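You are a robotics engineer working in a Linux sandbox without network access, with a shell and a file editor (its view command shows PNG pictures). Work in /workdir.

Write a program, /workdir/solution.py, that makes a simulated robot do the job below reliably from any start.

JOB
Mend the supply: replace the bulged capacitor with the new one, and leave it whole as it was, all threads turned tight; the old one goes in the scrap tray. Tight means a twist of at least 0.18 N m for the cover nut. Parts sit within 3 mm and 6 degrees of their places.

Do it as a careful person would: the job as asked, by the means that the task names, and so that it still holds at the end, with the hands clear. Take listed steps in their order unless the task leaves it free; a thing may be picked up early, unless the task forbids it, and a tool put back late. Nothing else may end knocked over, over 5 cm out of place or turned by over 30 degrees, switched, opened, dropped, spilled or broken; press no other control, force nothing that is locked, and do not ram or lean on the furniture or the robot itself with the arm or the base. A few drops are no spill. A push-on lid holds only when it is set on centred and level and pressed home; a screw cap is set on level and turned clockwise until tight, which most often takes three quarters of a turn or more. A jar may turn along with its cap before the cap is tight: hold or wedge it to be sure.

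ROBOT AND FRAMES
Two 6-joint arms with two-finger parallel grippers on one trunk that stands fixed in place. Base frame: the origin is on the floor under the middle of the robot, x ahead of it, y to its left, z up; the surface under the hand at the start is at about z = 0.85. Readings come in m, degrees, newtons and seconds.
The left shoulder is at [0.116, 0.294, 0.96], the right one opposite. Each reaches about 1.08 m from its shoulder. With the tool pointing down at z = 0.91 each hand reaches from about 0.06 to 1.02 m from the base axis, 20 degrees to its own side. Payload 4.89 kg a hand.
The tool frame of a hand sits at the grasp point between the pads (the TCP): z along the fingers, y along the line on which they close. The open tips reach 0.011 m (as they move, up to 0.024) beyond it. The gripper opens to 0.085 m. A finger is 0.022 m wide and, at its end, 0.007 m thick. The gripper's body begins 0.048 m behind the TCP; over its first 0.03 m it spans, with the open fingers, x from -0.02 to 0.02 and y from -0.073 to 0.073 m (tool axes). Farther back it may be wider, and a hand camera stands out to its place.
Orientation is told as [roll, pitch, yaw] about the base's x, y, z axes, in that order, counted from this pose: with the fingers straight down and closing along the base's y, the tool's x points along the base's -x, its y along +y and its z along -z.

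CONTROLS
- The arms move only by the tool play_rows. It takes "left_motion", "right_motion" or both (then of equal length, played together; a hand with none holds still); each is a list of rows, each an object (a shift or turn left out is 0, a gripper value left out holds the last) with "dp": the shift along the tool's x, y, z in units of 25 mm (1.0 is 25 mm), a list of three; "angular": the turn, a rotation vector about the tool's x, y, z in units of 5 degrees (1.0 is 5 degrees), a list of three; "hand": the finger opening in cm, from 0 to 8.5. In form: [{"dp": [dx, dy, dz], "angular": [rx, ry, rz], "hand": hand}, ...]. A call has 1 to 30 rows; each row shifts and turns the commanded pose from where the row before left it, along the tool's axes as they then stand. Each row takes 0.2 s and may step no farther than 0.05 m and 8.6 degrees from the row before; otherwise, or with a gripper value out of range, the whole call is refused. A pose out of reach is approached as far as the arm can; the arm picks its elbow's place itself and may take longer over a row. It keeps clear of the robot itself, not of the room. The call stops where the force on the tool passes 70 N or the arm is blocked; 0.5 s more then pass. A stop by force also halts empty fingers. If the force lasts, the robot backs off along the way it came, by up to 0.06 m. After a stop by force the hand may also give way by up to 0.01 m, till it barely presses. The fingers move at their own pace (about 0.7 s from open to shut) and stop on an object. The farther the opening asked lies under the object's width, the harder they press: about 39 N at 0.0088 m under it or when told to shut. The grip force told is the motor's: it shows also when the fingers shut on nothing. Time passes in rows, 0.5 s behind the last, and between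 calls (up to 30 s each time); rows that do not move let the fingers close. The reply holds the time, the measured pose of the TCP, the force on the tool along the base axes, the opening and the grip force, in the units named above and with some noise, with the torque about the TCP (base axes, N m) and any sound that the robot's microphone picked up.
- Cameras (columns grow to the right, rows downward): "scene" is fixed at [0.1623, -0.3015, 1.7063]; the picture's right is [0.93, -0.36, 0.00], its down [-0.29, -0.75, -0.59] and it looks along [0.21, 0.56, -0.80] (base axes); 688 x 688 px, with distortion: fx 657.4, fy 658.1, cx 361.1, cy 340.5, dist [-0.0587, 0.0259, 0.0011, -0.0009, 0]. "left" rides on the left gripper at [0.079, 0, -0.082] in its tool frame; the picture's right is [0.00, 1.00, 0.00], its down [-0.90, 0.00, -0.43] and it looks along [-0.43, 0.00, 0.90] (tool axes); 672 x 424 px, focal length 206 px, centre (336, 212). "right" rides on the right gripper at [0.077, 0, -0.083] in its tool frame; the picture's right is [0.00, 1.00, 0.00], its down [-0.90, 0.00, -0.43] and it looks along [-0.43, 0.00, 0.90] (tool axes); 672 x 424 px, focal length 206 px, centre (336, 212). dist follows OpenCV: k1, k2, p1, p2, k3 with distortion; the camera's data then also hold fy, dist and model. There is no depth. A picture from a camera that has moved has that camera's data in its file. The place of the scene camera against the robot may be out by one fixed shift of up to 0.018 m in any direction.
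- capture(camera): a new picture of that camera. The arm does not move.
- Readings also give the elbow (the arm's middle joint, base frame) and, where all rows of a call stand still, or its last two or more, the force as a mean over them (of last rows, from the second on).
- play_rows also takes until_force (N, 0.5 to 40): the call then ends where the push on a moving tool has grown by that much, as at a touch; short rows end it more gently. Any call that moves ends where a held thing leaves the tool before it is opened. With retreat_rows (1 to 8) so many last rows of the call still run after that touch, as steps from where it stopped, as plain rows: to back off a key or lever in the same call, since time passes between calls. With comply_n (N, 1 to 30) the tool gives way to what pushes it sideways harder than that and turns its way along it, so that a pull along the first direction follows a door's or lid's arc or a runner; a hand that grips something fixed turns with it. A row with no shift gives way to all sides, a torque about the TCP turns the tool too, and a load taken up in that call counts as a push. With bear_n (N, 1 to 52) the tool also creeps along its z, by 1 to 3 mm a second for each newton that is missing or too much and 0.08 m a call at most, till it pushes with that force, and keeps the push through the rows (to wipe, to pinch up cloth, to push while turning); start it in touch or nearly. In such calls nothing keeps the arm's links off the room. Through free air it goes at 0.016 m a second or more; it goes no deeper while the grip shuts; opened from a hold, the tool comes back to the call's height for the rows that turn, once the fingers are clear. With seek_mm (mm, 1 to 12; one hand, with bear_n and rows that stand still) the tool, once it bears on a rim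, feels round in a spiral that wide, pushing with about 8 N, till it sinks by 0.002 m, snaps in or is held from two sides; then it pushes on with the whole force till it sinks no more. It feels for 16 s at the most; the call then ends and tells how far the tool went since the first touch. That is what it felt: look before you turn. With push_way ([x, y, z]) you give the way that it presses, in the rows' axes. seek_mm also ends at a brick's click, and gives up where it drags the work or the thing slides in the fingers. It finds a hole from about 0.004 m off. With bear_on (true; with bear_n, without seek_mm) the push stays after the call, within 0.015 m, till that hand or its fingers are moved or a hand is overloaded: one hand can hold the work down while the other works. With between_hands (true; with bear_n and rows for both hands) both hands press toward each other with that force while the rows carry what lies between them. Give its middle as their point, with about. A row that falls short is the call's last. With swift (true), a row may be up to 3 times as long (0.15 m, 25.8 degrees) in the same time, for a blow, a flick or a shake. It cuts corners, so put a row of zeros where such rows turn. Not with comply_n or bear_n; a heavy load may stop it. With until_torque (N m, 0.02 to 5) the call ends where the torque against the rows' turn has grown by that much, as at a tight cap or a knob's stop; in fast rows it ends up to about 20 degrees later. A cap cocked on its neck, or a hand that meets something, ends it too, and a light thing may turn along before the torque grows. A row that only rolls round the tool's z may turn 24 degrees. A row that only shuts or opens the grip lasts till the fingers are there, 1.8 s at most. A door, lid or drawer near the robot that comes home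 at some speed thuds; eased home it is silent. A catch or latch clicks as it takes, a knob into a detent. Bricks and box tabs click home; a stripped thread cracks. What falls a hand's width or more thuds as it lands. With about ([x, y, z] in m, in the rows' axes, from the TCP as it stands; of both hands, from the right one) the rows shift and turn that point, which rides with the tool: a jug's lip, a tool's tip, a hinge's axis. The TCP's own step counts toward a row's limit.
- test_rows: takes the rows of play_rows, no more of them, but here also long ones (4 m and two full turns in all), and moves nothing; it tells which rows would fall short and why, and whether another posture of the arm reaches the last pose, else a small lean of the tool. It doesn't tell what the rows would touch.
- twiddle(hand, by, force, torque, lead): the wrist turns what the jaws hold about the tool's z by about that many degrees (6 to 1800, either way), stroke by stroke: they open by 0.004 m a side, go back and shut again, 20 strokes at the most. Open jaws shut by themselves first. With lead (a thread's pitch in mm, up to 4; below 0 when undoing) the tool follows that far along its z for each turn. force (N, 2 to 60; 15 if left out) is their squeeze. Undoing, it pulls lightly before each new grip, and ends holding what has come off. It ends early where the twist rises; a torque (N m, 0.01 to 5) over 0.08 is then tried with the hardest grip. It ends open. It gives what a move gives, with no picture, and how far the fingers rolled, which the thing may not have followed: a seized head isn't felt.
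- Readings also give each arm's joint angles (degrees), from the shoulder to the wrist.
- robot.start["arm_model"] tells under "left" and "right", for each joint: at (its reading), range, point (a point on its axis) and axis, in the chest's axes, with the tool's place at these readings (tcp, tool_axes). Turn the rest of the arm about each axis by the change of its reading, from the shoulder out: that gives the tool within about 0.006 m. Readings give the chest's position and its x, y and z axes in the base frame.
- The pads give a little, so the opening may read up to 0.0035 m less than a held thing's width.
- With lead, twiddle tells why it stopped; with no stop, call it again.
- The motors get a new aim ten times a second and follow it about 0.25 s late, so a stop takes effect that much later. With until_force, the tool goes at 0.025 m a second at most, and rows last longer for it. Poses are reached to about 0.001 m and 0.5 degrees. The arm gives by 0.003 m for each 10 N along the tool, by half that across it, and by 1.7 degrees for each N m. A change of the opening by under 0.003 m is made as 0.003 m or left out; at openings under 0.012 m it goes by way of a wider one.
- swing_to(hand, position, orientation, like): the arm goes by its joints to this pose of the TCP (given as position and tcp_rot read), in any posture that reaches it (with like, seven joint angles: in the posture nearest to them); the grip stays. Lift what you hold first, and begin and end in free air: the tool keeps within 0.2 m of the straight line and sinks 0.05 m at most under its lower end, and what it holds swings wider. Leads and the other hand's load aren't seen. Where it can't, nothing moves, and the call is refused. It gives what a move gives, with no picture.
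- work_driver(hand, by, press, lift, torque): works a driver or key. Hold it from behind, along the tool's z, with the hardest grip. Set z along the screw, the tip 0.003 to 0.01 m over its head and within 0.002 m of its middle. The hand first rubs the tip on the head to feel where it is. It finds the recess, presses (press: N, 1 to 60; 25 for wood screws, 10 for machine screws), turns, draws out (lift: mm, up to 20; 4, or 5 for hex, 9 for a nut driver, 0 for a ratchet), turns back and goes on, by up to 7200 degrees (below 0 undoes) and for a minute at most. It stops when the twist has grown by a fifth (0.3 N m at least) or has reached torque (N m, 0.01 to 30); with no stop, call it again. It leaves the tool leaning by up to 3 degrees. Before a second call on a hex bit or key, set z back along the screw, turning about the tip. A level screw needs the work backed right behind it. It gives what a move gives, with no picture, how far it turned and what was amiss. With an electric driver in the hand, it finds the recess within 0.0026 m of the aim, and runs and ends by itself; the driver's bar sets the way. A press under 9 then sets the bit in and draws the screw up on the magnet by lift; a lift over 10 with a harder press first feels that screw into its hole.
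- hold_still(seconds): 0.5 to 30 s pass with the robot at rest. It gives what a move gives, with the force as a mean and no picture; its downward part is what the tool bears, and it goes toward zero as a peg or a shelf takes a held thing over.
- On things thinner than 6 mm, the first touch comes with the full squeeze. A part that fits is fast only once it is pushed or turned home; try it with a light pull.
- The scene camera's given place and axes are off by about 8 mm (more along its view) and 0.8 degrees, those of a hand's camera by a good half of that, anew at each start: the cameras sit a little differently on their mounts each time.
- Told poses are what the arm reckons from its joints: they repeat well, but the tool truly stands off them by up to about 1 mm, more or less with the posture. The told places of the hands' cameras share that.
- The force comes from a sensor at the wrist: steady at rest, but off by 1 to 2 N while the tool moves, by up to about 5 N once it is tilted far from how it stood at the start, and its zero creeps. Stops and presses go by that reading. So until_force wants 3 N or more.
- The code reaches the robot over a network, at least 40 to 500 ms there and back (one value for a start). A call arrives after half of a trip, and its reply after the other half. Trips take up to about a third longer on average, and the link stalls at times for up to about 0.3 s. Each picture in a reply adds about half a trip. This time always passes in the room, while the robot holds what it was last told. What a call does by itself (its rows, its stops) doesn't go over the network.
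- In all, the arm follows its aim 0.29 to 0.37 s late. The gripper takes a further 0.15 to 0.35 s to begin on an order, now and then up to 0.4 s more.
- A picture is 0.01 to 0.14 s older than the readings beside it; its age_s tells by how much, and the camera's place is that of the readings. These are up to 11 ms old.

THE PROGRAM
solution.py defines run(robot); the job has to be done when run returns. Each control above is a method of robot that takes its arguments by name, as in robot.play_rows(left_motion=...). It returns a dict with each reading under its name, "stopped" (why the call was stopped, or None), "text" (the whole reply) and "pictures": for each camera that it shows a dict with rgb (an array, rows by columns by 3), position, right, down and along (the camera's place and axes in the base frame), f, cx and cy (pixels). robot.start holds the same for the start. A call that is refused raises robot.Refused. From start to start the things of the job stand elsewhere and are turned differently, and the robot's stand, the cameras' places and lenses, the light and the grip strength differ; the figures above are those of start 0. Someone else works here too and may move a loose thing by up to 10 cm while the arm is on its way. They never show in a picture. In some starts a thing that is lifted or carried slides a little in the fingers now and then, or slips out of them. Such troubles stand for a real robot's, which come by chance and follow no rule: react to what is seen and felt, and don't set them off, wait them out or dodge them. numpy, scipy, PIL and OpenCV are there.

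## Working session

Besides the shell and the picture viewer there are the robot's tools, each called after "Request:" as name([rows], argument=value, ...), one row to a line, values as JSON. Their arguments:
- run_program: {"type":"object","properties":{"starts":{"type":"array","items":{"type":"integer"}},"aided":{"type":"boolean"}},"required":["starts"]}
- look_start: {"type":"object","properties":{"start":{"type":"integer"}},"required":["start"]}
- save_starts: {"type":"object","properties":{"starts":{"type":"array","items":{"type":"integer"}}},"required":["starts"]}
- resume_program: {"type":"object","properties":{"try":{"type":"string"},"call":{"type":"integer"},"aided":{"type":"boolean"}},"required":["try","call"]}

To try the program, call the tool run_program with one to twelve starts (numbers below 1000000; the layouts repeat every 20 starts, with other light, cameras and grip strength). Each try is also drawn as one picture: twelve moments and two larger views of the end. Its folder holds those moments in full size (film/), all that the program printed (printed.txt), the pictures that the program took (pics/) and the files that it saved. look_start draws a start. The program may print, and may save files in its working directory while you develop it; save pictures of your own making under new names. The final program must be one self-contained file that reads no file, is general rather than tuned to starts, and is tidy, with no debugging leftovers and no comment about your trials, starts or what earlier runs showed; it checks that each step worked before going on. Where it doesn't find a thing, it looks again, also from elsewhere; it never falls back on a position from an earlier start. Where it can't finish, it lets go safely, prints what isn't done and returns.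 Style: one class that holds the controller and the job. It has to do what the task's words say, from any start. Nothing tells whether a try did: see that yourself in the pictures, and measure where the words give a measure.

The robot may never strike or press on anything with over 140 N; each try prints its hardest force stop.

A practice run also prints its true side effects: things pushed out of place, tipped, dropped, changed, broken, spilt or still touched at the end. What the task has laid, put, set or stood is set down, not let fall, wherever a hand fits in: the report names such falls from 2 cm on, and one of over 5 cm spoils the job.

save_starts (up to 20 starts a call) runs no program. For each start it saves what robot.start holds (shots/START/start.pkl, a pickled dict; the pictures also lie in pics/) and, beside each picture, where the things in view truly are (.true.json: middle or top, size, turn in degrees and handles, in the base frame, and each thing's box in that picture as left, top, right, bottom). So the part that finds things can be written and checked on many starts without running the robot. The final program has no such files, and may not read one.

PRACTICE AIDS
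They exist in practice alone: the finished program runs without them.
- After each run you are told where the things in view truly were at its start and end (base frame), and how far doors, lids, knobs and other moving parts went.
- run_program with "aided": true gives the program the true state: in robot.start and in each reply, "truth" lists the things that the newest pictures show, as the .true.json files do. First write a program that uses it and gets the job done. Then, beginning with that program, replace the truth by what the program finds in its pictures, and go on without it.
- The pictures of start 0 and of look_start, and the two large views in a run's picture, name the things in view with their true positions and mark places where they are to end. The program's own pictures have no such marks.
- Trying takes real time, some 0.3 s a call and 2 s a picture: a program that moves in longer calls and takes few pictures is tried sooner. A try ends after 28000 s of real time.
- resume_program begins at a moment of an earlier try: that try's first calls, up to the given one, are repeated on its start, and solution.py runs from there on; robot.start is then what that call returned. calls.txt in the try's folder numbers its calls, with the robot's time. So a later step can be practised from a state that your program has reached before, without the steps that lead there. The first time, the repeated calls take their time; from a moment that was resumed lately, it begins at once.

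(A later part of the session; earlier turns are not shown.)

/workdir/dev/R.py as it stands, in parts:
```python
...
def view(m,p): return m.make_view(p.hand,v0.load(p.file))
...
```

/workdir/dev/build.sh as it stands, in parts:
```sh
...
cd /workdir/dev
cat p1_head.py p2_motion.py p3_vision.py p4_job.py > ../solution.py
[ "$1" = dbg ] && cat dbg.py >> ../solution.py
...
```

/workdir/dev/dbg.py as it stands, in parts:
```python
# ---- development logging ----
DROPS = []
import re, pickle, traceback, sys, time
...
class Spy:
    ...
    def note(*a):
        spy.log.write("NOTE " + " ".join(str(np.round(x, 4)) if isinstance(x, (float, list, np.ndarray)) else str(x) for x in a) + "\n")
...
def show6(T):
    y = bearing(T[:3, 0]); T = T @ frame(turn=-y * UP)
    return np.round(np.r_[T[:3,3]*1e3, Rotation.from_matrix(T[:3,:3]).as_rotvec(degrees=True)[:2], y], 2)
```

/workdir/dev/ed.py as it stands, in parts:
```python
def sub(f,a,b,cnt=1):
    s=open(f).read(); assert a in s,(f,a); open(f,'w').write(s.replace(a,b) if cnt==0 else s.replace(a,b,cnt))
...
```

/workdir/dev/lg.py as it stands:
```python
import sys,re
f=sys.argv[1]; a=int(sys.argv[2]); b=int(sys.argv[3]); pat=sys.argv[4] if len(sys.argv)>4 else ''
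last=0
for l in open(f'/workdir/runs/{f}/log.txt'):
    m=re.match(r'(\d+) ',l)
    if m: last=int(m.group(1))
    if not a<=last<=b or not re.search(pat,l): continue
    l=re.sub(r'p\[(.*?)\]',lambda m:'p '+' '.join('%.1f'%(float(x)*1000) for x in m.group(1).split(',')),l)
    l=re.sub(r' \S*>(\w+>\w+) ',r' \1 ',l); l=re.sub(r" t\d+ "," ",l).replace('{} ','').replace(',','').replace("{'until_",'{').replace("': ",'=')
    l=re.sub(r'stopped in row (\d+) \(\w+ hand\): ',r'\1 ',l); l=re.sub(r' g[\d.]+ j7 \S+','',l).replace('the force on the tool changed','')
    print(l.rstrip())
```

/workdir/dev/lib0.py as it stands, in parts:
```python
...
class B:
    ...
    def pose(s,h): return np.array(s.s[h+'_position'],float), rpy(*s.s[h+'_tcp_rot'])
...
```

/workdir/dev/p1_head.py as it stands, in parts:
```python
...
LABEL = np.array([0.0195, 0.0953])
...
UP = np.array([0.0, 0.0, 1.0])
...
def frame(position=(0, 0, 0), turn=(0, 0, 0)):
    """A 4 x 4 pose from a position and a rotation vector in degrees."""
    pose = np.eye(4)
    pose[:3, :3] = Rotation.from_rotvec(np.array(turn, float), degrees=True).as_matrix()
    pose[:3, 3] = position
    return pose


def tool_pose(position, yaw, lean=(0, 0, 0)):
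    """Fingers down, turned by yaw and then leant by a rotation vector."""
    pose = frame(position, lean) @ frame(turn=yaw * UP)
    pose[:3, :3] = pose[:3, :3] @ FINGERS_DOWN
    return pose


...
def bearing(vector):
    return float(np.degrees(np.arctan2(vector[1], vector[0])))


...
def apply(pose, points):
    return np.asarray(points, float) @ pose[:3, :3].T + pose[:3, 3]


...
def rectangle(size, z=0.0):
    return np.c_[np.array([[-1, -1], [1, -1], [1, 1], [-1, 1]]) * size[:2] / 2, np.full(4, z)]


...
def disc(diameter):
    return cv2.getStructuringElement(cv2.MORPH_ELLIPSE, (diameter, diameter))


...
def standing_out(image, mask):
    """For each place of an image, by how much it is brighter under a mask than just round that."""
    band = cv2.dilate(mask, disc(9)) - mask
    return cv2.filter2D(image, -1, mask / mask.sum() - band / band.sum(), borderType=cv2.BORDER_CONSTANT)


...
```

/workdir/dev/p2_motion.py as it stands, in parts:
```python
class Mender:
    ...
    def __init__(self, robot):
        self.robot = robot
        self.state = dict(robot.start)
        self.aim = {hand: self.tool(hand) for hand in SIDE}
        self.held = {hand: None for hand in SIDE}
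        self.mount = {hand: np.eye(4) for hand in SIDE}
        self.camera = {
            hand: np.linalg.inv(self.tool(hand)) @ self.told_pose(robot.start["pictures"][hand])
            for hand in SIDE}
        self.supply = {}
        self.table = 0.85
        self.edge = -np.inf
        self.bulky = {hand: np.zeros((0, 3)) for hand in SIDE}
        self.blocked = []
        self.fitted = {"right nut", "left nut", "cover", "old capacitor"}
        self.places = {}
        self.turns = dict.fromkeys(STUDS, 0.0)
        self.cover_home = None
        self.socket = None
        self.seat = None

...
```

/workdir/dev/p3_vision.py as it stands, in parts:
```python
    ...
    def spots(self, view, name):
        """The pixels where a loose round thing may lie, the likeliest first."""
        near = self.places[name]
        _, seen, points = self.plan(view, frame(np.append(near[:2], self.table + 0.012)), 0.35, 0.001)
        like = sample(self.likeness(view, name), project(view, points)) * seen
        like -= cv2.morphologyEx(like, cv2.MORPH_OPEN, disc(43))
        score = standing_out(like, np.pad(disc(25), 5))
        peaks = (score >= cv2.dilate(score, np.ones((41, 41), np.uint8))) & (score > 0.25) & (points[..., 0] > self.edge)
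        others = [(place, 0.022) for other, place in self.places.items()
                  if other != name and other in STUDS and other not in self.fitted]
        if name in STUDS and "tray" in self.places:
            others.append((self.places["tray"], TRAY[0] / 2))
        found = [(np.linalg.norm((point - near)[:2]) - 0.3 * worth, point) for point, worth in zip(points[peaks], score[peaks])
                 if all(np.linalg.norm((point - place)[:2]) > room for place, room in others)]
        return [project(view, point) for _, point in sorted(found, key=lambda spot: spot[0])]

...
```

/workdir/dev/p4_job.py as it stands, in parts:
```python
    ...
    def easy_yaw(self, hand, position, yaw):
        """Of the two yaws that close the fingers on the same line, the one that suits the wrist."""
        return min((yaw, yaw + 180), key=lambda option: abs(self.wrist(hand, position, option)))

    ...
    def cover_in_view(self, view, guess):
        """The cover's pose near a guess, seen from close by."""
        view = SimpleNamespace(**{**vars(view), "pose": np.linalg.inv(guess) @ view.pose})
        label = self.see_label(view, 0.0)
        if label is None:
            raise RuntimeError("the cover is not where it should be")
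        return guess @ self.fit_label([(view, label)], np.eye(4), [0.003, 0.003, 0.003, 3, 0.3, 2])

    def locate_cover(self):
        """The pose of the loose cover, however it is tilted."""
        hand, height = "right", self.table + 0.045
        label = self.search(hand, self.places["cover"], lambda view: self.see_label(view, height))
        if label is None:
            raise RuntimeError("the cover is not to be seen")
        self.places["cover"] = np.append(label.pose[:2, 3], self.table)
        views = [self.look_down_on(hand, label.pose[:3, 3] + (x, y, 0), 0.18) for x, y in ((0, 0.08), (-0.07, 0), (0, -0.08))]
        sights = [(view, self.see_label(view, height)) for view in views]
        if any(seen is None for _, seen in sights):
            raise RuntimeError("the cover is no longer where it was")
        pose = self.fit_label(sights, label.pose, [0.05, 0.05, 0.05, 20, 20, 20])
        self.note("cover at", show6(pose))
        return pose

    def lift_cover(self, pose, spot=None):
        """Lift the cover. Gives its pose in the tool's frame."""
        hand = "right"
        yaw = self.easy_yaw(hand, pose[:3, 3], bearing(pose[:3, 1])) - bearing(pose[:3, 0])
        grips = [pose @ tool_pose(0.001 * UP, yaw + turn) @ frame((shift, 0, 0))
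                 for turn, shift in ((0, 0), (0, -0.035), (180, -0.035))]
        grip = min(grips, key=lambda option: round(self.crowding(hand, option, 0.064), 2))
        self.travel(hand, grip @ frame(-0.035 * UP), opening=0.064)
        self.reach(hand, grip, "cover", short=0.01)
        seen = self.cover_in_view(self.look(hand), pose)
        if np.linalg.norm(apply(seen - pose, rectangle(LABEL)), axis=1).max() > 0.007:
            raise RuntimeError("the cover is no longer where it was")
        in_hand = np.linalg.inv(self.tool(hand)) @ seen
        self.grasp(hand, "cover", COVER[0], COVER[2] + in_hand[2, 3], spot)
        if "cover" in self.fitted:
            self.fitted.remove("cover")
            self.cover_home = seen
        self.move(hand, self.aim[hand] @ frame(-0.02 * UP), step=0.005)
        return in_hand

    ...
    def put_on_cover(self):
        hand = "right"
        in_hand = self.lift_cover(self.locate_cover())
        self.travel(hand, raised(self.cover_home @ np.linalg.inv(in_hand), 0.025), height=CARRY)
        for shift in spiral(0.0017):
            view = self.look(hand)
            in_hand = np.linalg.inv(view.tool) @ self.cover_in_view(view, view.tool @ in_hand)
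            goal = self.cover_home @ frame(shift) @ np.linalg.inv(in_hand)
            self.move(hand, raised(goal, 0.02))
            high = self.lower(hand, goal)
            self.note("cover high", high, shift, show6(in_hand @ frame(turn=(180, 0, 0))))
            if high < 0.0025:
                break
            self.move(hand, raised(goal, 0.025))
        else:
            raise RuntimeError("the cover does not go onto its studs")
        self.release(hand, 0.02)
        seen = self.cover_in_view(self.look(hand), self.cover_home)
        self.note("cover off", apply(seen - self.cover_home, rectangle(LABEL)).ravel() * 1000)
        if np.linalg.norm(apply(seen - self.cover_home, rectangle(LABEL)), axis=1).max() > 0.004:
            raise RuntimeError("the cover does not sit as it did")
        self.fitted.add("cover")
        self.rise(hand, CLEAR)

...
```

Request:
run_program(starts=[32,25,30,33], aided=true)

```text
start 32: the program ran to its end; ended at 896 s after 389 calls; force stops 0; side effects: none; picture: runs/026_start32/film.png
truly, at the start (base frame, m): capacitor cover middle [0.416, -0.04, 0.908], turned -90.0 degrees; smoothing capacitor middle [0.416, 0.006, 0.89], turned -90.0 degrees; new capacitor middle [0.515, -0.045, 0.862], turned 94.0 degrees; cover nut middle [0.416, 0.042, 0.928], turned -90.0 degrees; cover nut middle [0.416, -0.122, 0.928], turned -90.0 degrees; scrap tray top [0.434, 0.211, 0.854], turned -99.0 degrees; printer switch middle [0.633, 0.167, 0.913], slid to 0.0 (shut 0.0, open 0.014); print key middle [0.631, 0.235, 0.907], slid to -0.0 (shut 0.0, open 0.002); printer lid middle [0.703, 0.2, 0.908], turned to -0.0 degrees (shut 0.0, open 100.0); tester cover middle [0.614, -0.178, 0.92], turned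 to -0.0 degrees (shut 0.0, open 100.0); scrap tray middle [0.434, 0.211, 0.863], turned -99.0 degrees; label printer middle [0.661, 0.2, 0.877], turned -90.0 degrees; tester start key middle [0.608, -0.265, 0.902], slid to -0.0 (shut 0.0, open 0.002); 1000 microfarad 16 volt radial capacitor middle [0.62, 0.349, 0.86], turned 16.0 degrees; small foam holder middle [0.372, -0.255, 0.86], turned -66.0 degrees; parts scale tare button middle [0.589, -0.055, 0.869], slid to -0.0 (shut 0.0, open 0.002)
truly, at the end (base frame, m): capacitor cover middle [0.417, -0.041, 0.908], turned -90.0 degrees; smoothing capacitor middle [0.416, 0.006, 0.89], turned -90.0 degrees; new capacitor middle [0.416, -0.04, 0.89], turned -90.0 degrees; smoothing capacitor middle [0.416, -0.086, 0.89], turned -90.0 degrees; cover nut middle [0.416, 0.042, 0.928], turned -34.0 degrees; cover nut middle [0.416, -0.122, 0.928], turned 121.0 degrees; bulged capacitor middle [0.439, 0.189, 0.867], turned 164.0 degrees; scrap tray top [0.434, 0.211, 0.854], turned -98.0 degrees; tester switch middle [0.605, -0.313, 0.908], slid to 0.0 (shut 0.0, open 0.014); tester start key middle [0.608, -0.265, 0.902], slid to -0.0 (shut 0.0, open 0.002); small foam holder middle [0.372, -0.255, 0.86], turned -66.0 degrees; tester dial middle [0.668, -0.275, 0.909], turned to 0.0 degrees (shut 0.0, open 120.0); print key middle [0.631, 0.235, 0.907], slid to -0.0 (shut 0.0, open 0.002); scrap tray middle [0.434, 0.211, 0.863], turned -98.0 degrees; tester cover middle [0.614, -0.178, 0.92], turned to -0.0 degrees (shut 0.0, open 100.0); capacitor tester middle [0.66, -0.24, 0.9], turned -90.0 degrees
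truly, parts that move: printer switch slides from 0 (shut) to 14 (open) mm: 0 at the start, 0 to 0 on the way, 0 at the end; print key slides from 0 (shut) to 2 (open) mm: -0 at the start, -0 to -0 on the way, -0 at the end; printer lid turns from 0 (shut) to 100 (open) degrees: -0 at the start, -0 to -0 on the way, -0 at the end; tester cover turns from 0 (shut) to 100 (open) degrees: -0 at the start, -0 to -0 on the way, -0 at the end; tester start key slides from 0 (shut) to 2 (open) mm: -0 at the start, -0 to -0 on the way, -0 at the end; parts scale tare button slides from 0 (shut) to 2 (open) mm: -0 at the start, -0 to -0 on the way, -0 at the end; tester switch slides from 0 (shut) to 14 (open) mm: 0 at the start, 0 to 0 on the way, 0 at the end; tester dial turns from 0 (shut) to 120 (open) degrees: 0 at the start, 0 to 0 on the way, 0 at the end
solution.py:134: RuntimeWarning: invalid value encountered in divide
  return cv2.filter2D(image, -1, mask / mask.sum() - band / band.sum(), borderType=cv2.BORDER_CONSTANT)
Trouble: something is in the way of the cover
Done.

start 25: the program ran to its end; ended at 787 s after 366 calls; force stops 0; side effects: none; picture: runs/026_start25/film.png
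truly, at the start (base frame, m): capacitor cover middle [0.466, -0.04, 0.908], turned -90.0 degrees; smoothing capacitor middle [0.466, 0.006, 0.89], turned -90.0 degrees; new capacitor middle [0.567, -0.188, 0.862], turned -77.0 degrees; smoothing capacitor middle [0.466, -0.086, 0.89], turned -90.0 degrees; cover nut middle [0.466, 0.042, 0.928], turned -90.0 degrees; cover nut middle [0.466, -0.122, 0.928], turned -90.0 degrees; bulged capacitor middle [0.466, -0.04, 0.89], turned -90.0 degrees; scrap tray top [0.496, 0.161, 0.854], turned -99.0 degrees; small foam holder middle [0.494, -0.248, 0.86], turned -74.0 degrees; tester cover middle [0.664, -0.178, 0.92], turned to -0.0 degrees (shut 0.0, open 100.0); tester start key middle [0.658, -0.265, 0.902], slid to -0.0 (shut 0.0, open 0.002); tester switch middle [0.655, -0.313, 0.908], slid to 0.0 (shut 0.0, open 0.014); printer switch middle [0.683, 0.167, 0.913], slid to 0.0 (shut 0.0, open 0.014); print key middle [0.681, 0.235, 0.907], slid to -0.0 (shut 0.0, open 0.002); scrap tray middle [0.496, 0.161, 0.863], turned -99.0 degrees; tester dial middle [0.718, -0.275, 0.909], turned to 0.0 degrees (shut 0.0, open 120.0)
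truly, at the end (base frame, m): capacitor cover middle [0.466, -0.041, 0.908], turned -90.0 degrees; smoothing capacitor middle [0.466, 0.006, 0.89], turned -90.0 degrees; new capacitor middle [0.466, -0.04, 0.89], turned -90.0 degrees; smoothing capacitor middle [0.466, -0.086, 0.89], turned -90.0 degrees; cover nut middle [0.466, 0.042, 0.928], turned -31.0 degrees; cover nut middle [0.466, -0.122, 0.928], turned 131.0 degrees; bulged capacitor middle [0.498, 0.179, 0.867], turned 170.0 degrees; scrap tray top [0.496, 0.161, 0.854], turned -99.0 degrees; tester switch middle [0.655, -0.313, 0.908], slid to 0.0 (shut 0.0, open 0.014); 1000 microfarad 16 volt radial capacitor middle [0.67, 0.401, 0.86], turned 0.0 degrees; small foam holder middle [0.494, -0.248, 0.86], turned -74.0 degrees; 1000 microfarad 16 volt radial capacitor middle [0.67, 0.375, 0.86], turned 8.0 degrees; reject tray middle [0.67, 0.375, 0.861], turned -90.0 degrees; lot card middle [0.67, 0.57, 0.85], turned -90.0 degrees; 1000 microfarad 16 volt radial capacitor middle [0.67, 0.349, 0.86], turned 16.0 degrees; tester start key middle [0.658, -0.265, 0.902], slid to -0.0 (shut 0.0, open 0.002)
truly, parts that move: tester cover turns from 0 (shut) to 100 (open) degrees: -0 at the start, -0 to -0 on the way, -0 at the end; tester start key slides from 0 (shut) to 2 (open) mm: -0 at the start, -0 to -0 on the way, -0 at the end; tester switch slides from 0 (shut) to 14 (open) mm: 0 at the start, 0 to 0 on the way, 0 at the end; printer switch slides from 0 (shut) to 14 (open) mm: 0 at the start, 0 to 0 on the way, 0 at the end; print key slides from 0 (shut) to 2 (open) mm: -0 at the start, -0 to -0 on the way, -0 at the end; tester dial turns from 0 (shut) to 120 (open) degrees: 0 at the start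, 0 to 0 on the way, 0 at the end; parts scale tare button slides from 0 (shut) to 2 (open) mm: -0 at the start, -0 to -0 on the way, -0 at the end; printer lid turns from 0 (shut) to 100 (open) degrees: -0 at the start, -0 to -0 on the way, -0 at the end
solution.py:134: RuntimeWarning: invalid value encountered in divide
  return cv2.filter2D(image, -1, mask / mask.sum() - band / band.sum(), borderType=cv2.BORDER_CONSTANT)
Done.

start 30: the program ran to its end; ended at 732 s after 340 calls; force stops 0; side effects: none; picture: runs/026_start30/film.png
truly, at the start (base frame, m): capacitor cover middle [0.366, 0.01, 0.908], turned -90.0 degrees; new capacitor middle [0.286, -0.169, 0.862], turned -135.0 degrees; cover nut middle [0.366, 0.092, 0.928], turned -90.0 degrees; cover nut middle [0.366, -0.072, 0.928], turned -90.0 degrees; scrap tray top [0.358, 0.195, 0.854], turned -89.0 degrees; tester cover middle [0.564, -0.128, 0.92], turned to -0.0 degrees (shut 0.0, open 100.0); tester switch middle [0.555, -0.263, 0.908], slid to 0.0 (shut 0.0, open 0.014); tester start key middle [0.558, -0.215, 0.902], slid to -0.0 (shut 0.0, open 0.002); printer switch middle [0.583, 0.217, 0.913], slid to 0.0 (shut 0.0, open 0.014); tester dial middle [0.618, -0.225, 0.909], turned to 0.0 degrees (shut 0.0, open 120.0); print key middle [0.581, 0.285, 0.907], slid to -0.0 (shut 0.0, open 0.002); capacitor tester middle [0.61, -0.19, 0.9], turned -90.0 degrees; printer lid middle [0.653, 0.25, 0.908], turned to -0.0 degrees (shut 0.0, open 100.0); small foam holder middle [0.464, -0.187, 0.86], turned -88.0 degrees; label printer middle [0.611, 0.25, 0.877], turned -90.0 degrees; scrap tray middle [0.358, 0.195, 0.863], turned -89.0 degrees
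truly, at the end (base frame, m): capacitor cover middle [0.367, 0.01, 0.908], turned -90.0 degrees; smoothing capacitor middle [0.366, 0.056, 0.89], turned -90.0 degrees; new capacitor middle [0.366, 0.01, 0.89], turned -90.0 degrees; smoothing capacitor middle [0.366, -0.036, 0.89], turned -90.0 degrees; cover nut middle [0.366, 0.092, 0.928], turned -33.0 degrees; cover nut middle [0.366, -0.072, 0.928], turned 132.0 degrees; bulged capacitor middle [0.359, 0.176, 0.867], turned -177.0 degrees; scrap tray top [0.358, 0.194, 0.854], turned -89.0 degrees; 1000 microfarad 16 volt radial capacitor middle [0.57, 0.451, 0.86], turned 0.0 degrees; 1000 microfarad 16 volt radial capacitor middle [0.57, 0.425, 0.86], turned 8.0 degrees; reject tray middle [0.57, 0.425, 0.861], turned -90.0 degrees; 1000 microfarad 16 volt radial capacitor middle [0.57, 0.399, 0.86], turned 16.0 degrees; print key middle [0.581, 0.285, 0.907], slid to -0.0 (shut 0.0, open 0.002); tester switch middle [0.555, -0.263, 0.908], slid to 0.0 (shut 0.0, open 0.014); rubber stamp middle [0.69, 0.55, 0.889], turned -90.0 degrees; weighing tray middle [0.675, 0.425, 0.861], turned -90.0 degrees
truly, parts that move: tester cover turns from 0 (shut) to 100 (open) degrees: -0 at the start, -0 to -0 on the way, -0 at the end; tester switch slides from 0 (shut) to 14 (open) mm: 0 at the start, 0 to 0 on the way, 0 at the end; tester start key slides from 0 (shut) to 2 (open) mm: -0 at the start, -0 to -0 on the way, -0 at the end; printer switch slides from 0 (shut) to 14 (open) mm: 0 at the start, 0 to 0 on the way, 0 at the end; tester dial turns from 0 (shut) to 120 (open) degrees: 0 at the start, 0 to 0 on the way, 0 at the end; print key slides from 0 (shut) to 2 (open) mm: -0 at the start, -0 to -0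 on the way, -0 at the end; printer lid turns from 0 (shut) to 100 (open) degrees: -0 at the start, -0 to -0 on the way, -0 at the end; parts scale tare button slides from 0 (shut) to 2 (open) mm: -0 at the start, -0 to -0 on the way, -0 at the end
Done.

start 33: the program ran to its end; ended at 797 s after 390 calls; force stops 0; side effects: none; picture: runs/026_start33/film.png
truly, at the start (base frame, m): capacitor cover middle [0.416, -0.04, 0.908], turned -90.0 degrees; smoothing capacitor middle [0.416, 0.006, 0.89], turned -90.0 degrees; new capacitor middle [0.518, -0.165, 0.862], turned -6.0 degrees; smoothing capacitor middle [0.416, -0.086, 0.89], turned -90.0 degrees; cover nut middle [0.416, 0.042, 0.928], turned -90.0 degrees; cover nut middle [0.416, -0.122, 0.928], turned -90.0 degrees; bulged capacitor middle [0.416, -0.04, 0.89], turned -90.0 degrees; scrap tray top [0.427, 0.196, 0.854], turned -91.0 degrees; print key middle [0.631, 0.235, 0.907], slid to -0.0 (shut 0.0, open 0.002); printer switch middle [0.633, 0.167, 0.913], slid to 0.0 (shut 0.0, open 0.014); printer lid middle [0.703, 0.2, 0.908], turned to -0.0 degrees (shut 0.0, open 100.0); tester switch middle [0.605, -0.313, 0.908], slid to 0.0 (shut 0.0, open 0.014); tester dial middle [0.668, -0.275, 0.909], turned to 0.0 degrees (shut 0.0, open 120.0); tester start key middle [0.608, -0.265, 0.902], slid to -0.0 (shut 0.0, open 0.002); 1000 microfarad 16 volt radial capacitor middle [0.62, 0.349, 0.86], turned 16.0 degrees; label printer middle [0.661, 0.2, 0.877], turned -90.0 degrees
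truly, at the end (base frame, m): capacitor cover middle [0.416, -0.04, 0.908], turned -90.0 degrees; smoothing capacitor middle [0.416, 0.006, 0.89], turned -90.0 degrees; new capacitor middle [0.416, -0.04, 0.89], turned -90.0 degrees; smoothing capacitor middle [0.416, -0.086, 0.89], turned -90.0 degrees; cover nut middle [0.416, 0.042, 0.928], turned -37.0 degrees; cover nut middle [0.416, -0.122, 0.928], turned 121.0 degrees; bulged capacitor middle [0.427, 0.2, 0.866], turned -1.0 degrees; scrap tray top [0.427, 0.196, 0.854], turned -91.0 degrees; tester switch middle [0.605, -0.313, 0.908], slid to 0.0 (shut 0.0, open 0.014); 1000 microfarad 16 volt radial capacitor middle [0.62, 0.401, 0.86], turned 0.0 degrees; 1000 microfarad 16 volt radial capacitor middle [0.62, 0.375, 0.86], turned 8.0 degrees; reject tray middle [0.62, 0.375, 0.861], turned -90.0 degrees; lot card middle [0.62, 0.57, 0.85], turned -90.0 degrees; 1000 microfarad 16 volt radial capacitor middle [0.62, 0.349, 0.86], turned 16.0 degrees; tester start key middle [0.608, -0.265, 0.902], slid to -0.0 (shut 0.0, open 0.002); small foam holder middle [0.399, -0.247, 0.86], turned -72.0 degrees
truly, parts that move: print key slides from 0 (shut) to 2 (open) mm: -0 at the start, -0 to -0 on the way, -0 at the end; printer switch slides from 0 (shut) to 14 (open) mm: 0 at the start, 0 to 0 on the way, 0 at the end; printer lid turns from 0 (shut) to 100 (open) degrees: -0 at the start, -0 to -0 on the way, -0 at the end; tester switch slides from 0 (shut) to 14 (open) mm: 0 at the start, 0 to 0 on the way, 0 at the end; tester dial turns from 0 (shut) to 120 (open) degrees: 0 at the start, 0 to 0 on the way, 0 at the end; tester start key slides from 0 (shut) to 2 (open) mm: -0 at the start, -0 to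 -0 on the way, -0 at the end; tester cover turns from 0 (shut) to 100 (open) degrees: -0 at the start, -0 to -0 on the way, -0 at the end; parts scale tare button slides from 0 (shut) to 2 (open) mm: -0 at the start, -0 to -0 on the way, -0 at the end
Trouble: the old capacitor slipped out of the left hand
solution.py:134: RuntimeWarning: invalid value encountered in divide
  return cv2.filter2D(image, -1, mask / mask.sum() - band / band.sum(), borderType=cv2.BORDER_CONSTANT)
Done.
```

```bash
cd /workdir/dev; for s in 32 25 30 33; do echo == $s; grep -E "NOTE (rests|lean|box|cover|TROUB|loose|tight|bar|pressed|deep)" ../runs/026_start$s/log.txt | cut -c6-170; done
```

```text
== 32
bar [ 66.1019  73.7267 219.8185  69.6249]
rests new capacitor 0.8077 0.0 90 [514.884  -48.1415 863.1167] 90.0
box 0.04196928 0.02366787 -86.0548 [515.3515 -48.4196 865.1167]
rests new capacitor 0.806 0.0 90 [529.8541 -47.1551 863.1167] 90.0
box 0.041507855 0.023481222 -86.1858 [529.321  -47.6573 865.1167]
lean -20 [0.0204 0.0241 0.0302 0.0335 0.0375 0.0394 0.042  0.0446 0.0472]
deep -0.007
pressed -0.0003
cover at [ 483.15 -289.6   873.84    0.28    0.8     0.17]
TROUBLE something is in the way of the cover
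cover at [ 458.05 -360.27  874.18    0.08    0.71    8.74]
cover high 0.0006 [0. 0. 0.] [ 0.54  0.14  0.02 -0.29  0.3  90.17]
cover off [ 0.0022  0.8101 -0.8735  0.0021  0.71   -0.8808  0.4862  0.7095  1.36    0.4863  0.8096  1.3673]
rests left nut 0.8216 0.0 0 [ 529.237  -522.6785  858.6167] 0.0
tight 0.4369 -0.27
rests right nut 0.8117 0.0 0 [ 528.2028 -448.5566  858.6167] 0.0
tight 0.2919 -0.26
== 25
bar [ 73.1137  80.8794 242.821   76.4466]
rests new capacitor 0.7787 0.0 90 [ 566.0422 -184.5208  863.5362] 105.0
box 0.041108318 0.022886172 -77.4713 [ 566.1069 -184.562   865.5362]
lean 20 [0.044  0.041  0.0379 0.0345 0.0307 0.0267 0.0219 0.0128 0.0031]
deep -0.0075
pressed -0.0006
cover at [ 464.71 -415.35  874.49   -0.01    0.88    0.33]
cover high 0.0128 [0. 0. 0.] [ 1.7  -0.91  0.13 -0.7   0.91 89.98]
cover high 0.0125 [0.0017 0.     0.    ] [ 1.52 -0.82  0.11 -0.72  1.76 90.16]
cover high 0.0135 [-0.0017  0.      0.    ] [ 1.37 -0.78  0.07 -0.57  2.44 90.2 ]
cover high 0.0011 [0.     0.0017 0.    ] [ 1.29 -0.78  0.03 -0.77  2.96 90.22]
cover off [ 0.5933  0.763  -1.0471  0.5933  0.8133 -1.0802  0.3479  0.8127  0.8223  0.3478  0.7624  0.8555]
rests left nut 0.7473 0.0 0 [ 573.3965 -524.897   859.0362] 0.0
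tight 0.3866 -0.18
rests right nut 0.7447 0.0 0 [ 573.2525 -452.4202  859.0362] 0.0
tight 0.3788 -0.33
== 30
bar [ 63.288   69.2387 213.6333  65.9476]
rests new capacitor 0.7122 0.0 90 [ 288.8523 -165.4043  863.5058] 45.0
box 0.040305074 0.021920312 45.0 [ 289.3524 -165.4043  865.5058]
lean 0 [0. 0. 0. 0. 0. 0. 0. 0. 0.]
deep -0.0071
pressed -0.0002
cover at [ 355.63 -313.51  874.27   -0.22    0.36    0.02]
cover high 0.0022 [0. 0. 0.] [-0.09  0.   -0.43 -0.06  0.93 90.11]
cover off [ 0.2468  0.5467 -1.218   0.2468  0.5529 -1.2376  0.218   0.5543  1.4245  0.218   0.5482  1.4441]
rests left nut 0.826 0.0 0 [ 475.3312 -471.6505  859.0058] 0.0
tight 0.4266 -0.29
rests right nut 0.8192 0.0 0 [ 476.4796 -399.7729  859.0058] 0.0
tight 0.3383 -0.24
== 33
TROUBLE the old capacitor slipped out of the left hand
rests old capacitor 0.7418 0.0 90 [528.5603 207.883  862.9262] 0.0
loose old capacitor (5.329070518200752e-15, array([ 0., -0.,  0.])) 0.0323 0
bar [ 47.0982  53.4188 167.064   50.8832]
rests new capacitor 0.7575 0.0 90 [ 517.4287 -168.5183  862.9262] 90.0
box 0.040609237 0.023335775 85.2363 [ 517.9493 -168.77    864.9262]
lean -15 [0.0085 0.0088 0.0195 0.0251 0.0315 0.0334 0.037  0.0403 0.0433]
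deep -0.0076
pressed -0.0001
cover at [ 416.96 -414.09  873.98    0.14    0.44   -0.05]
cover high 0.0055 [0. 0. 0.] [-0.14 -0.54  2.82  0.21  0.61 90.14]
cover high 0.0133 [0.0017 0.     0.    ] [-0.11 -0.55  2.8   0.11  0.51 90.16]
cover high 0.0016 [-0.0017  0.      0.    ] [-0.16 -0.55  2.84  0.06  0.65 90.15]
cover off [-0.4282  0.6014 -1.7029 -0.4283  0.5895 -1.6779 -0.3746  0.5849  0.9877 -0.3745  0.5968  0.9626]
rests left nut 0.8089 0.0 0 [ 527.8544 -523.5428  858.4262] 0.0
tight 0.4241 -0.31
rests right nut 0.8197 0.0 0 [ 527.4451 -450.153   858.4262] 0.0
tight 0.3005 -0.32
```

```bash
cd /workdir/dev; grep -H "NOTE cover high" ../runs/02[45]*/log.txt | cut -c9-21,35-170; python3 lg.py 026_start25 0 999 'cover' | cut -c1-170 | tail -42
```

```text
024_start25/lover high 0.0003 [0. 0. 0.] [  0.99  -0.79   0.43   0.07   0.68 -89.7 ]
024_start26/lover high 0.0001 [0. 0. 0.] [ -0.31  -0.29   0.81   0.06   0.49 -89.87]
024_start28/lover high -0.0002 [0. 0. 0.] [  1.97   0.09   0.46  -0.06   0.69 -89.73]
024_start29/lover high -0.0003 [0. 0. 0.] [  0.54  -0.36   1.07   0.05   0.35 -89.86]
024_start30/lover high -0.0 [0. 0. 0.] [  1.64   0.12  -1.65  -0.03  -1.11 -89.86]
024_start40/lover high 0.0002 [0. 0. 0.] [ -0.01  -0.44  -0.02   0.08   0.59 -89.91]
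025_start33/lover high 0.0002 [0. 0. 0.] [ -0.6   -0.59   0.41  -0.06   0.46 -89.92]
025_start35/lover high 0.0004 [0. 0. 0.] [ -0.1   -0.74   5.21   0.02   1.18 -90.01]
025_start36/lover high -0.0002 [0. 0. 0.] [ -0.84  -0.76  -0.25  -0.02   0.9  -89.93]
025_start37/lover high -0.0004 [0. 0. 0.] [  0.59   0.43   0.44   0.16   0.67 -89.92]
025_start38/lover high -0.0003 [0. 0. 0.] [  0.06   0.19   0.13  -0.23   0.32 -90.11]
025_start39/lover high -0.0 [0. 0. 0.] [  0.69  -0.23   0.36   0.12   0.42 -90.12]
025_start41/lover high -0.0003 [0. 0. 0.] [  0.8    0.39   1.03   0.04   0.6  -90.05]
025_start42/lover high 0.0002 [0. 0. 0.] [  0.94   0.31   0.02  -0.08  -0.04 -89.6 ]
025_start43/lover high 0.0002 [0. 0. 0.] [  1.26   0.3   -0.18   0.01   0.41 -89.81]
212 r travel>move p 471.7 -414.6 992.7 r[0.0 -0.1 0.1] F[-0.3 0.6 -0.5] M[-0.11 -0.05 -0.02] w0.0848
213 PIC right attempt>put_on_cover>locate_cover>look_down_on>look
214 r travel>move p 542.0 -494.7 993.7 r[0.0 0.0 0.1] F[-0.5 0.4 -0.3] M[-0.04 -0.09 -0.02] w0.0848
215 PIC right attempt>put_on_cover>locate_cover>look_down_on>look
NOTE cover at [ 464.71 -415.35  874.49   -0.01    0.88    0.33]
216 r travel>move p 464.7 -415.1 986.2 r[-0.6 0.1 -89.6] F[0.1 -0.1 -0.9] M[0.01 0.0 0.0] w0.0647
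217 r travel>move p 465.1 -414.9 909.8 r[-1.2 -0.1 -89.8] F[-0.2 0.1 0.1] M[-0.04 -0.06 -0.01] w0.0647
218 r reach>feel {force=4.0} p 464.9 -415.4 875.9 r[-1.1 -0.1 -89.8] F[-0.1 0.3 -0.2] M[-0.04 -0.03 0.0] w0.0647
219 PIC right attempt>put_on_cover>lift_cover>look
220 r shut_on>fingers p 464.8 -415.4 876.0 r[-1.1 -0.1 -89.8] F[-0.2 0.5 0.0] M[-0.09 -0.1 0.02] w0.0439
221 r lift_cover>move p 464.7 -415.6 895.4 r[-1.1 -0.1 -89.8] F[-0.6 0.4 -1.6] M[-0.09 -0.1 -0.01] w0.0439
222 r rise>move p 464.7 -415.7 971.4 r[-1.1 -0.1 -89.8] F[-0.7 0.7 -1.3] M[-0.12 -0.12 -0.02] w0.0439
223 r travel>move p 466.6 -41.9 971.0 r[-0.2 -1.0 -90.4] F[-0.5 0.3 -0.9] M[-0.05 -0.11 -0.02] w0.0439
224 r travel>move p 465.8 -42.4 947.2 r[-0.4 -1.4 -90.4] F[-0.1 0.4 -1.1] M[-0.06 -0.03 -0.01] w0.0439
225 PIC right attempt>put_on_cover>look
226 r put_on_cover>move p 466.6 -42.9 942.1 r[-0.4 -1.4 -90.1] F[-0.7 0.1 -0.8] M[-0.03 -0.12 -0.01] w0.0439
227 r lower>feel {force=4.0} p 466.5 -42.7 935.9 r[-0.5 -1.4 -89.9] F[-0.5 0.0 -0.1] M[0.05 -0.07 0.03] w0.0439
228 r lower>feel {force=4.0} p 465.8 -42.7 934.6 r[-0.8 -1.5 -90.1] F[-0.3 0.1 -0.4] M[-0.02 -0.07 0.0] w0.0439 STOP 5
NOTE cover high 0.0128 [0. 0. 0.] [ 1.7  -0.91  0.13 -0.7   0.91 89.98]
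229 r put_on_cover>move p 467.1 -43.4 947.2 r[-0.7 -1.5 -90.1] F[-0.1 0.4 -0.7] M[-0.07 -0.05 -0.02] w0.0439
230 PIC right attempt>put_on_cover>look
231 r put_on_cover>move p 468.4 -42.8 941.3 r[-0.6 -2.2 -90.1] F[-0.3 0.4 -0.9] M[-0.08 -0.08 -0.02] w0.0439
232 r lower>feel {force=4.0} p 468.4 -42.5 935.9 r[-0.5 -2.2 -90.1] F[-0.5 0.4 -0.5] M[-0.05 -0.1 -0.02] w0.0439
233 r lower>feel {force=4.0} p 468.1 -42.7 934.3 r[-0.7 -1.7 -90.1] F[-0.5 0.2 -0.7] M[-0.04 -0.11 -0.01] w0.0439 STOP 6
NOTE cover high 0.0125 [0.0017 0.     0.    ] [ 1.52 -0.82  0.11 -0.72  1.76 90.16]
234 r put_on_cover>move p 468.1 -42.8 947.4 r[-0.6 -2.8 -90.1] F[0.0 0.5 -1.4] M[-0.09 -0.02 -0.02] w0.0439
235 PIC right attempt>put_on_cover>look
236 r put_on_cover>move p 465.1 -42.7 942.1 r[-0.4 -3.3 -89.8] F[0.0 0.6 -0.7] M[-0.06 -0.02 -0.02] w0.0439
237 r lower>feel {force=4.0} p 465.3 -42.5 936.2 r[-0.4 -3.2 -89.8] F[-0.6 0.6 0.1] M[-0.01 -0.08 0.03] w0.0439
238 r lower>feel {force=4.0} p 465.4 -42.5 935.3 r[-0.7 -3.1 -89.7] F[0.0 0.3 -0.4] M[-0.05 -0.03 0.0] w0.0439 STOP 5
NOTE cover high 0.0135 [-0.0017  0.      0.    ] [ 1.37 -0.78  0.07 -0.57  2.44 90.2 ]
239 r put_on_cover>move p 463.9 -43.6 946.8 r[-0.7 -3.1 -90.2] F[-0.1 0.6 -1.6] M[-0.12 -0.02 -0.02] w0.0439
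240 PIC right attempt>put_on_cover>look
241 r put_on_cover>move p 466.5 -40.9 941.6 r[-0.5 -3.7 -90.2] F[-0.4 0.4 -1.0] M[-0.06 -0.07 0.01] w0.0439
242 r lower>feel {force=4.0} p 466.6 -41.0 935.9 r[-0.9 -3.5 -89.7] F[-0.1 0.2 -0.5] M[-0.04 -0.06 -0.01] w0.0439
243 r lower>feel {force=4.0} p 466.5 -40.9 922.8 r[-0.8 -2.9 -89.8] F[-0.4 0.8 -0.3] M[-0.11 -0.05 -0.02] w0.0439 STOP 17 the force on the tool change
NOTE cover high 0.0011 [0.     0.0017 0.    ] [ 1.29 -0.78  0.03 -0.77  2.96 90.22]
244 r release>fingers p 466.5 -40.6 922.8 r[-0.6 -3.6 -89.8] F[-0.3 0.6 0.5] M[-0.11 -0.06 -0.02] w0.0645
245 PIC right attempt>put_on_cover>look
NOTE cover off [ 0.5933  0.763  -1.0471  0.5933  0.8133 -1.0802  0.3479  0.8127  0.8223  0.3478  0.7624  0.8555]
246 r rise>move p 466.4 -40.4 986.6 r[-0.6 -3.5 -89.8] F[0.3 0.3 -0.6] M[-0.08 0.01 -0.04] w0.0645
NOTE DONE put on the cover
```

```bash
cd /workdir/dev; cat > o4.py <<'E'
from ed import *
sub('p1_head.py','    band = cv2.dilate(mask, disc(9)) - mask','    mask = np.pad(mask, 4)\n    band = cv2.dilate(mask, disc(9)) - mask')
sub('p3_vision.py','np.pad(disc(25), 5)','disc(25)')
sub('p2_motion.py','        self.cover_home = None\n','        self.cover_home = None\n        self.cover_yaw = None\n')
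sub('p4_job.py','''        yaw = self.easy_yaw(hand, pose[:3, 3], bearing(pose[:3, 1])) - bearing(pose[:3, 0])
        grips = [pose @ tool_pose(0.001 * UP, yaw + turn) @ frame((shift, 0, 0))
''','''        if self.cover_yaw is None:
            self.cover_yaw = self.easy_yaw(hand, pose[:3, 3], bearing(pose[:3, 1])) - bearing(pose[:3, 0])
        grips = [pose @ tool_pose(0.001 * UP, self.cover_yaw + turn) @ frame((shift, 0, 0))
''')
sub('p4_job.py','"""Lift the cover. Gives','"""Lift the cover, if possible by its middle and the same way round each time. Gives')
sub('p4_job.py','''        self.note("cover at", show6(pose))
        return pose
''','''        self.note("cover at", show6(pose))
        level = pose[2, 2] > np.cos(np.radians(2.5))
        return frame(pose[:3, 3], bearing(pose[:3, 0]) * UP) if level else pose
''')
sub('p4_job.py','''            in_hand = np.linalg.inv(view.tool) @ self.cover_in_view(view, view.tool @ in_hand)
            goal = self.cover_home @ frame(shift) @ np.linalg.inv(in_hand)
''','''            seen = self.cover_in_view(view, view.tool @ in_hand)
            goal = self.cover_home @ frame(shift) @ np.linalg.inv(seen) @ view.tool
''')
sub('p4_job.py','show6(in_hand @ frame(turn=(180, 0, 0)))','show6(np.linalg.inv(view.tool) @ seen @ frame(turn=(180, 0, 0)))')
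sub('p4_job.py','apply(seen - self.cover_home, rectangle(LABEL)).ravel() * 1000','show6(np.linalg.inv(self.cover_home) @ seen)')
sub('dbg.py','DROPS = []','DROPS = ["."]')
E
python3 o4.py; ./build.sh dbg
```

```text
1398 ../solution.py
```

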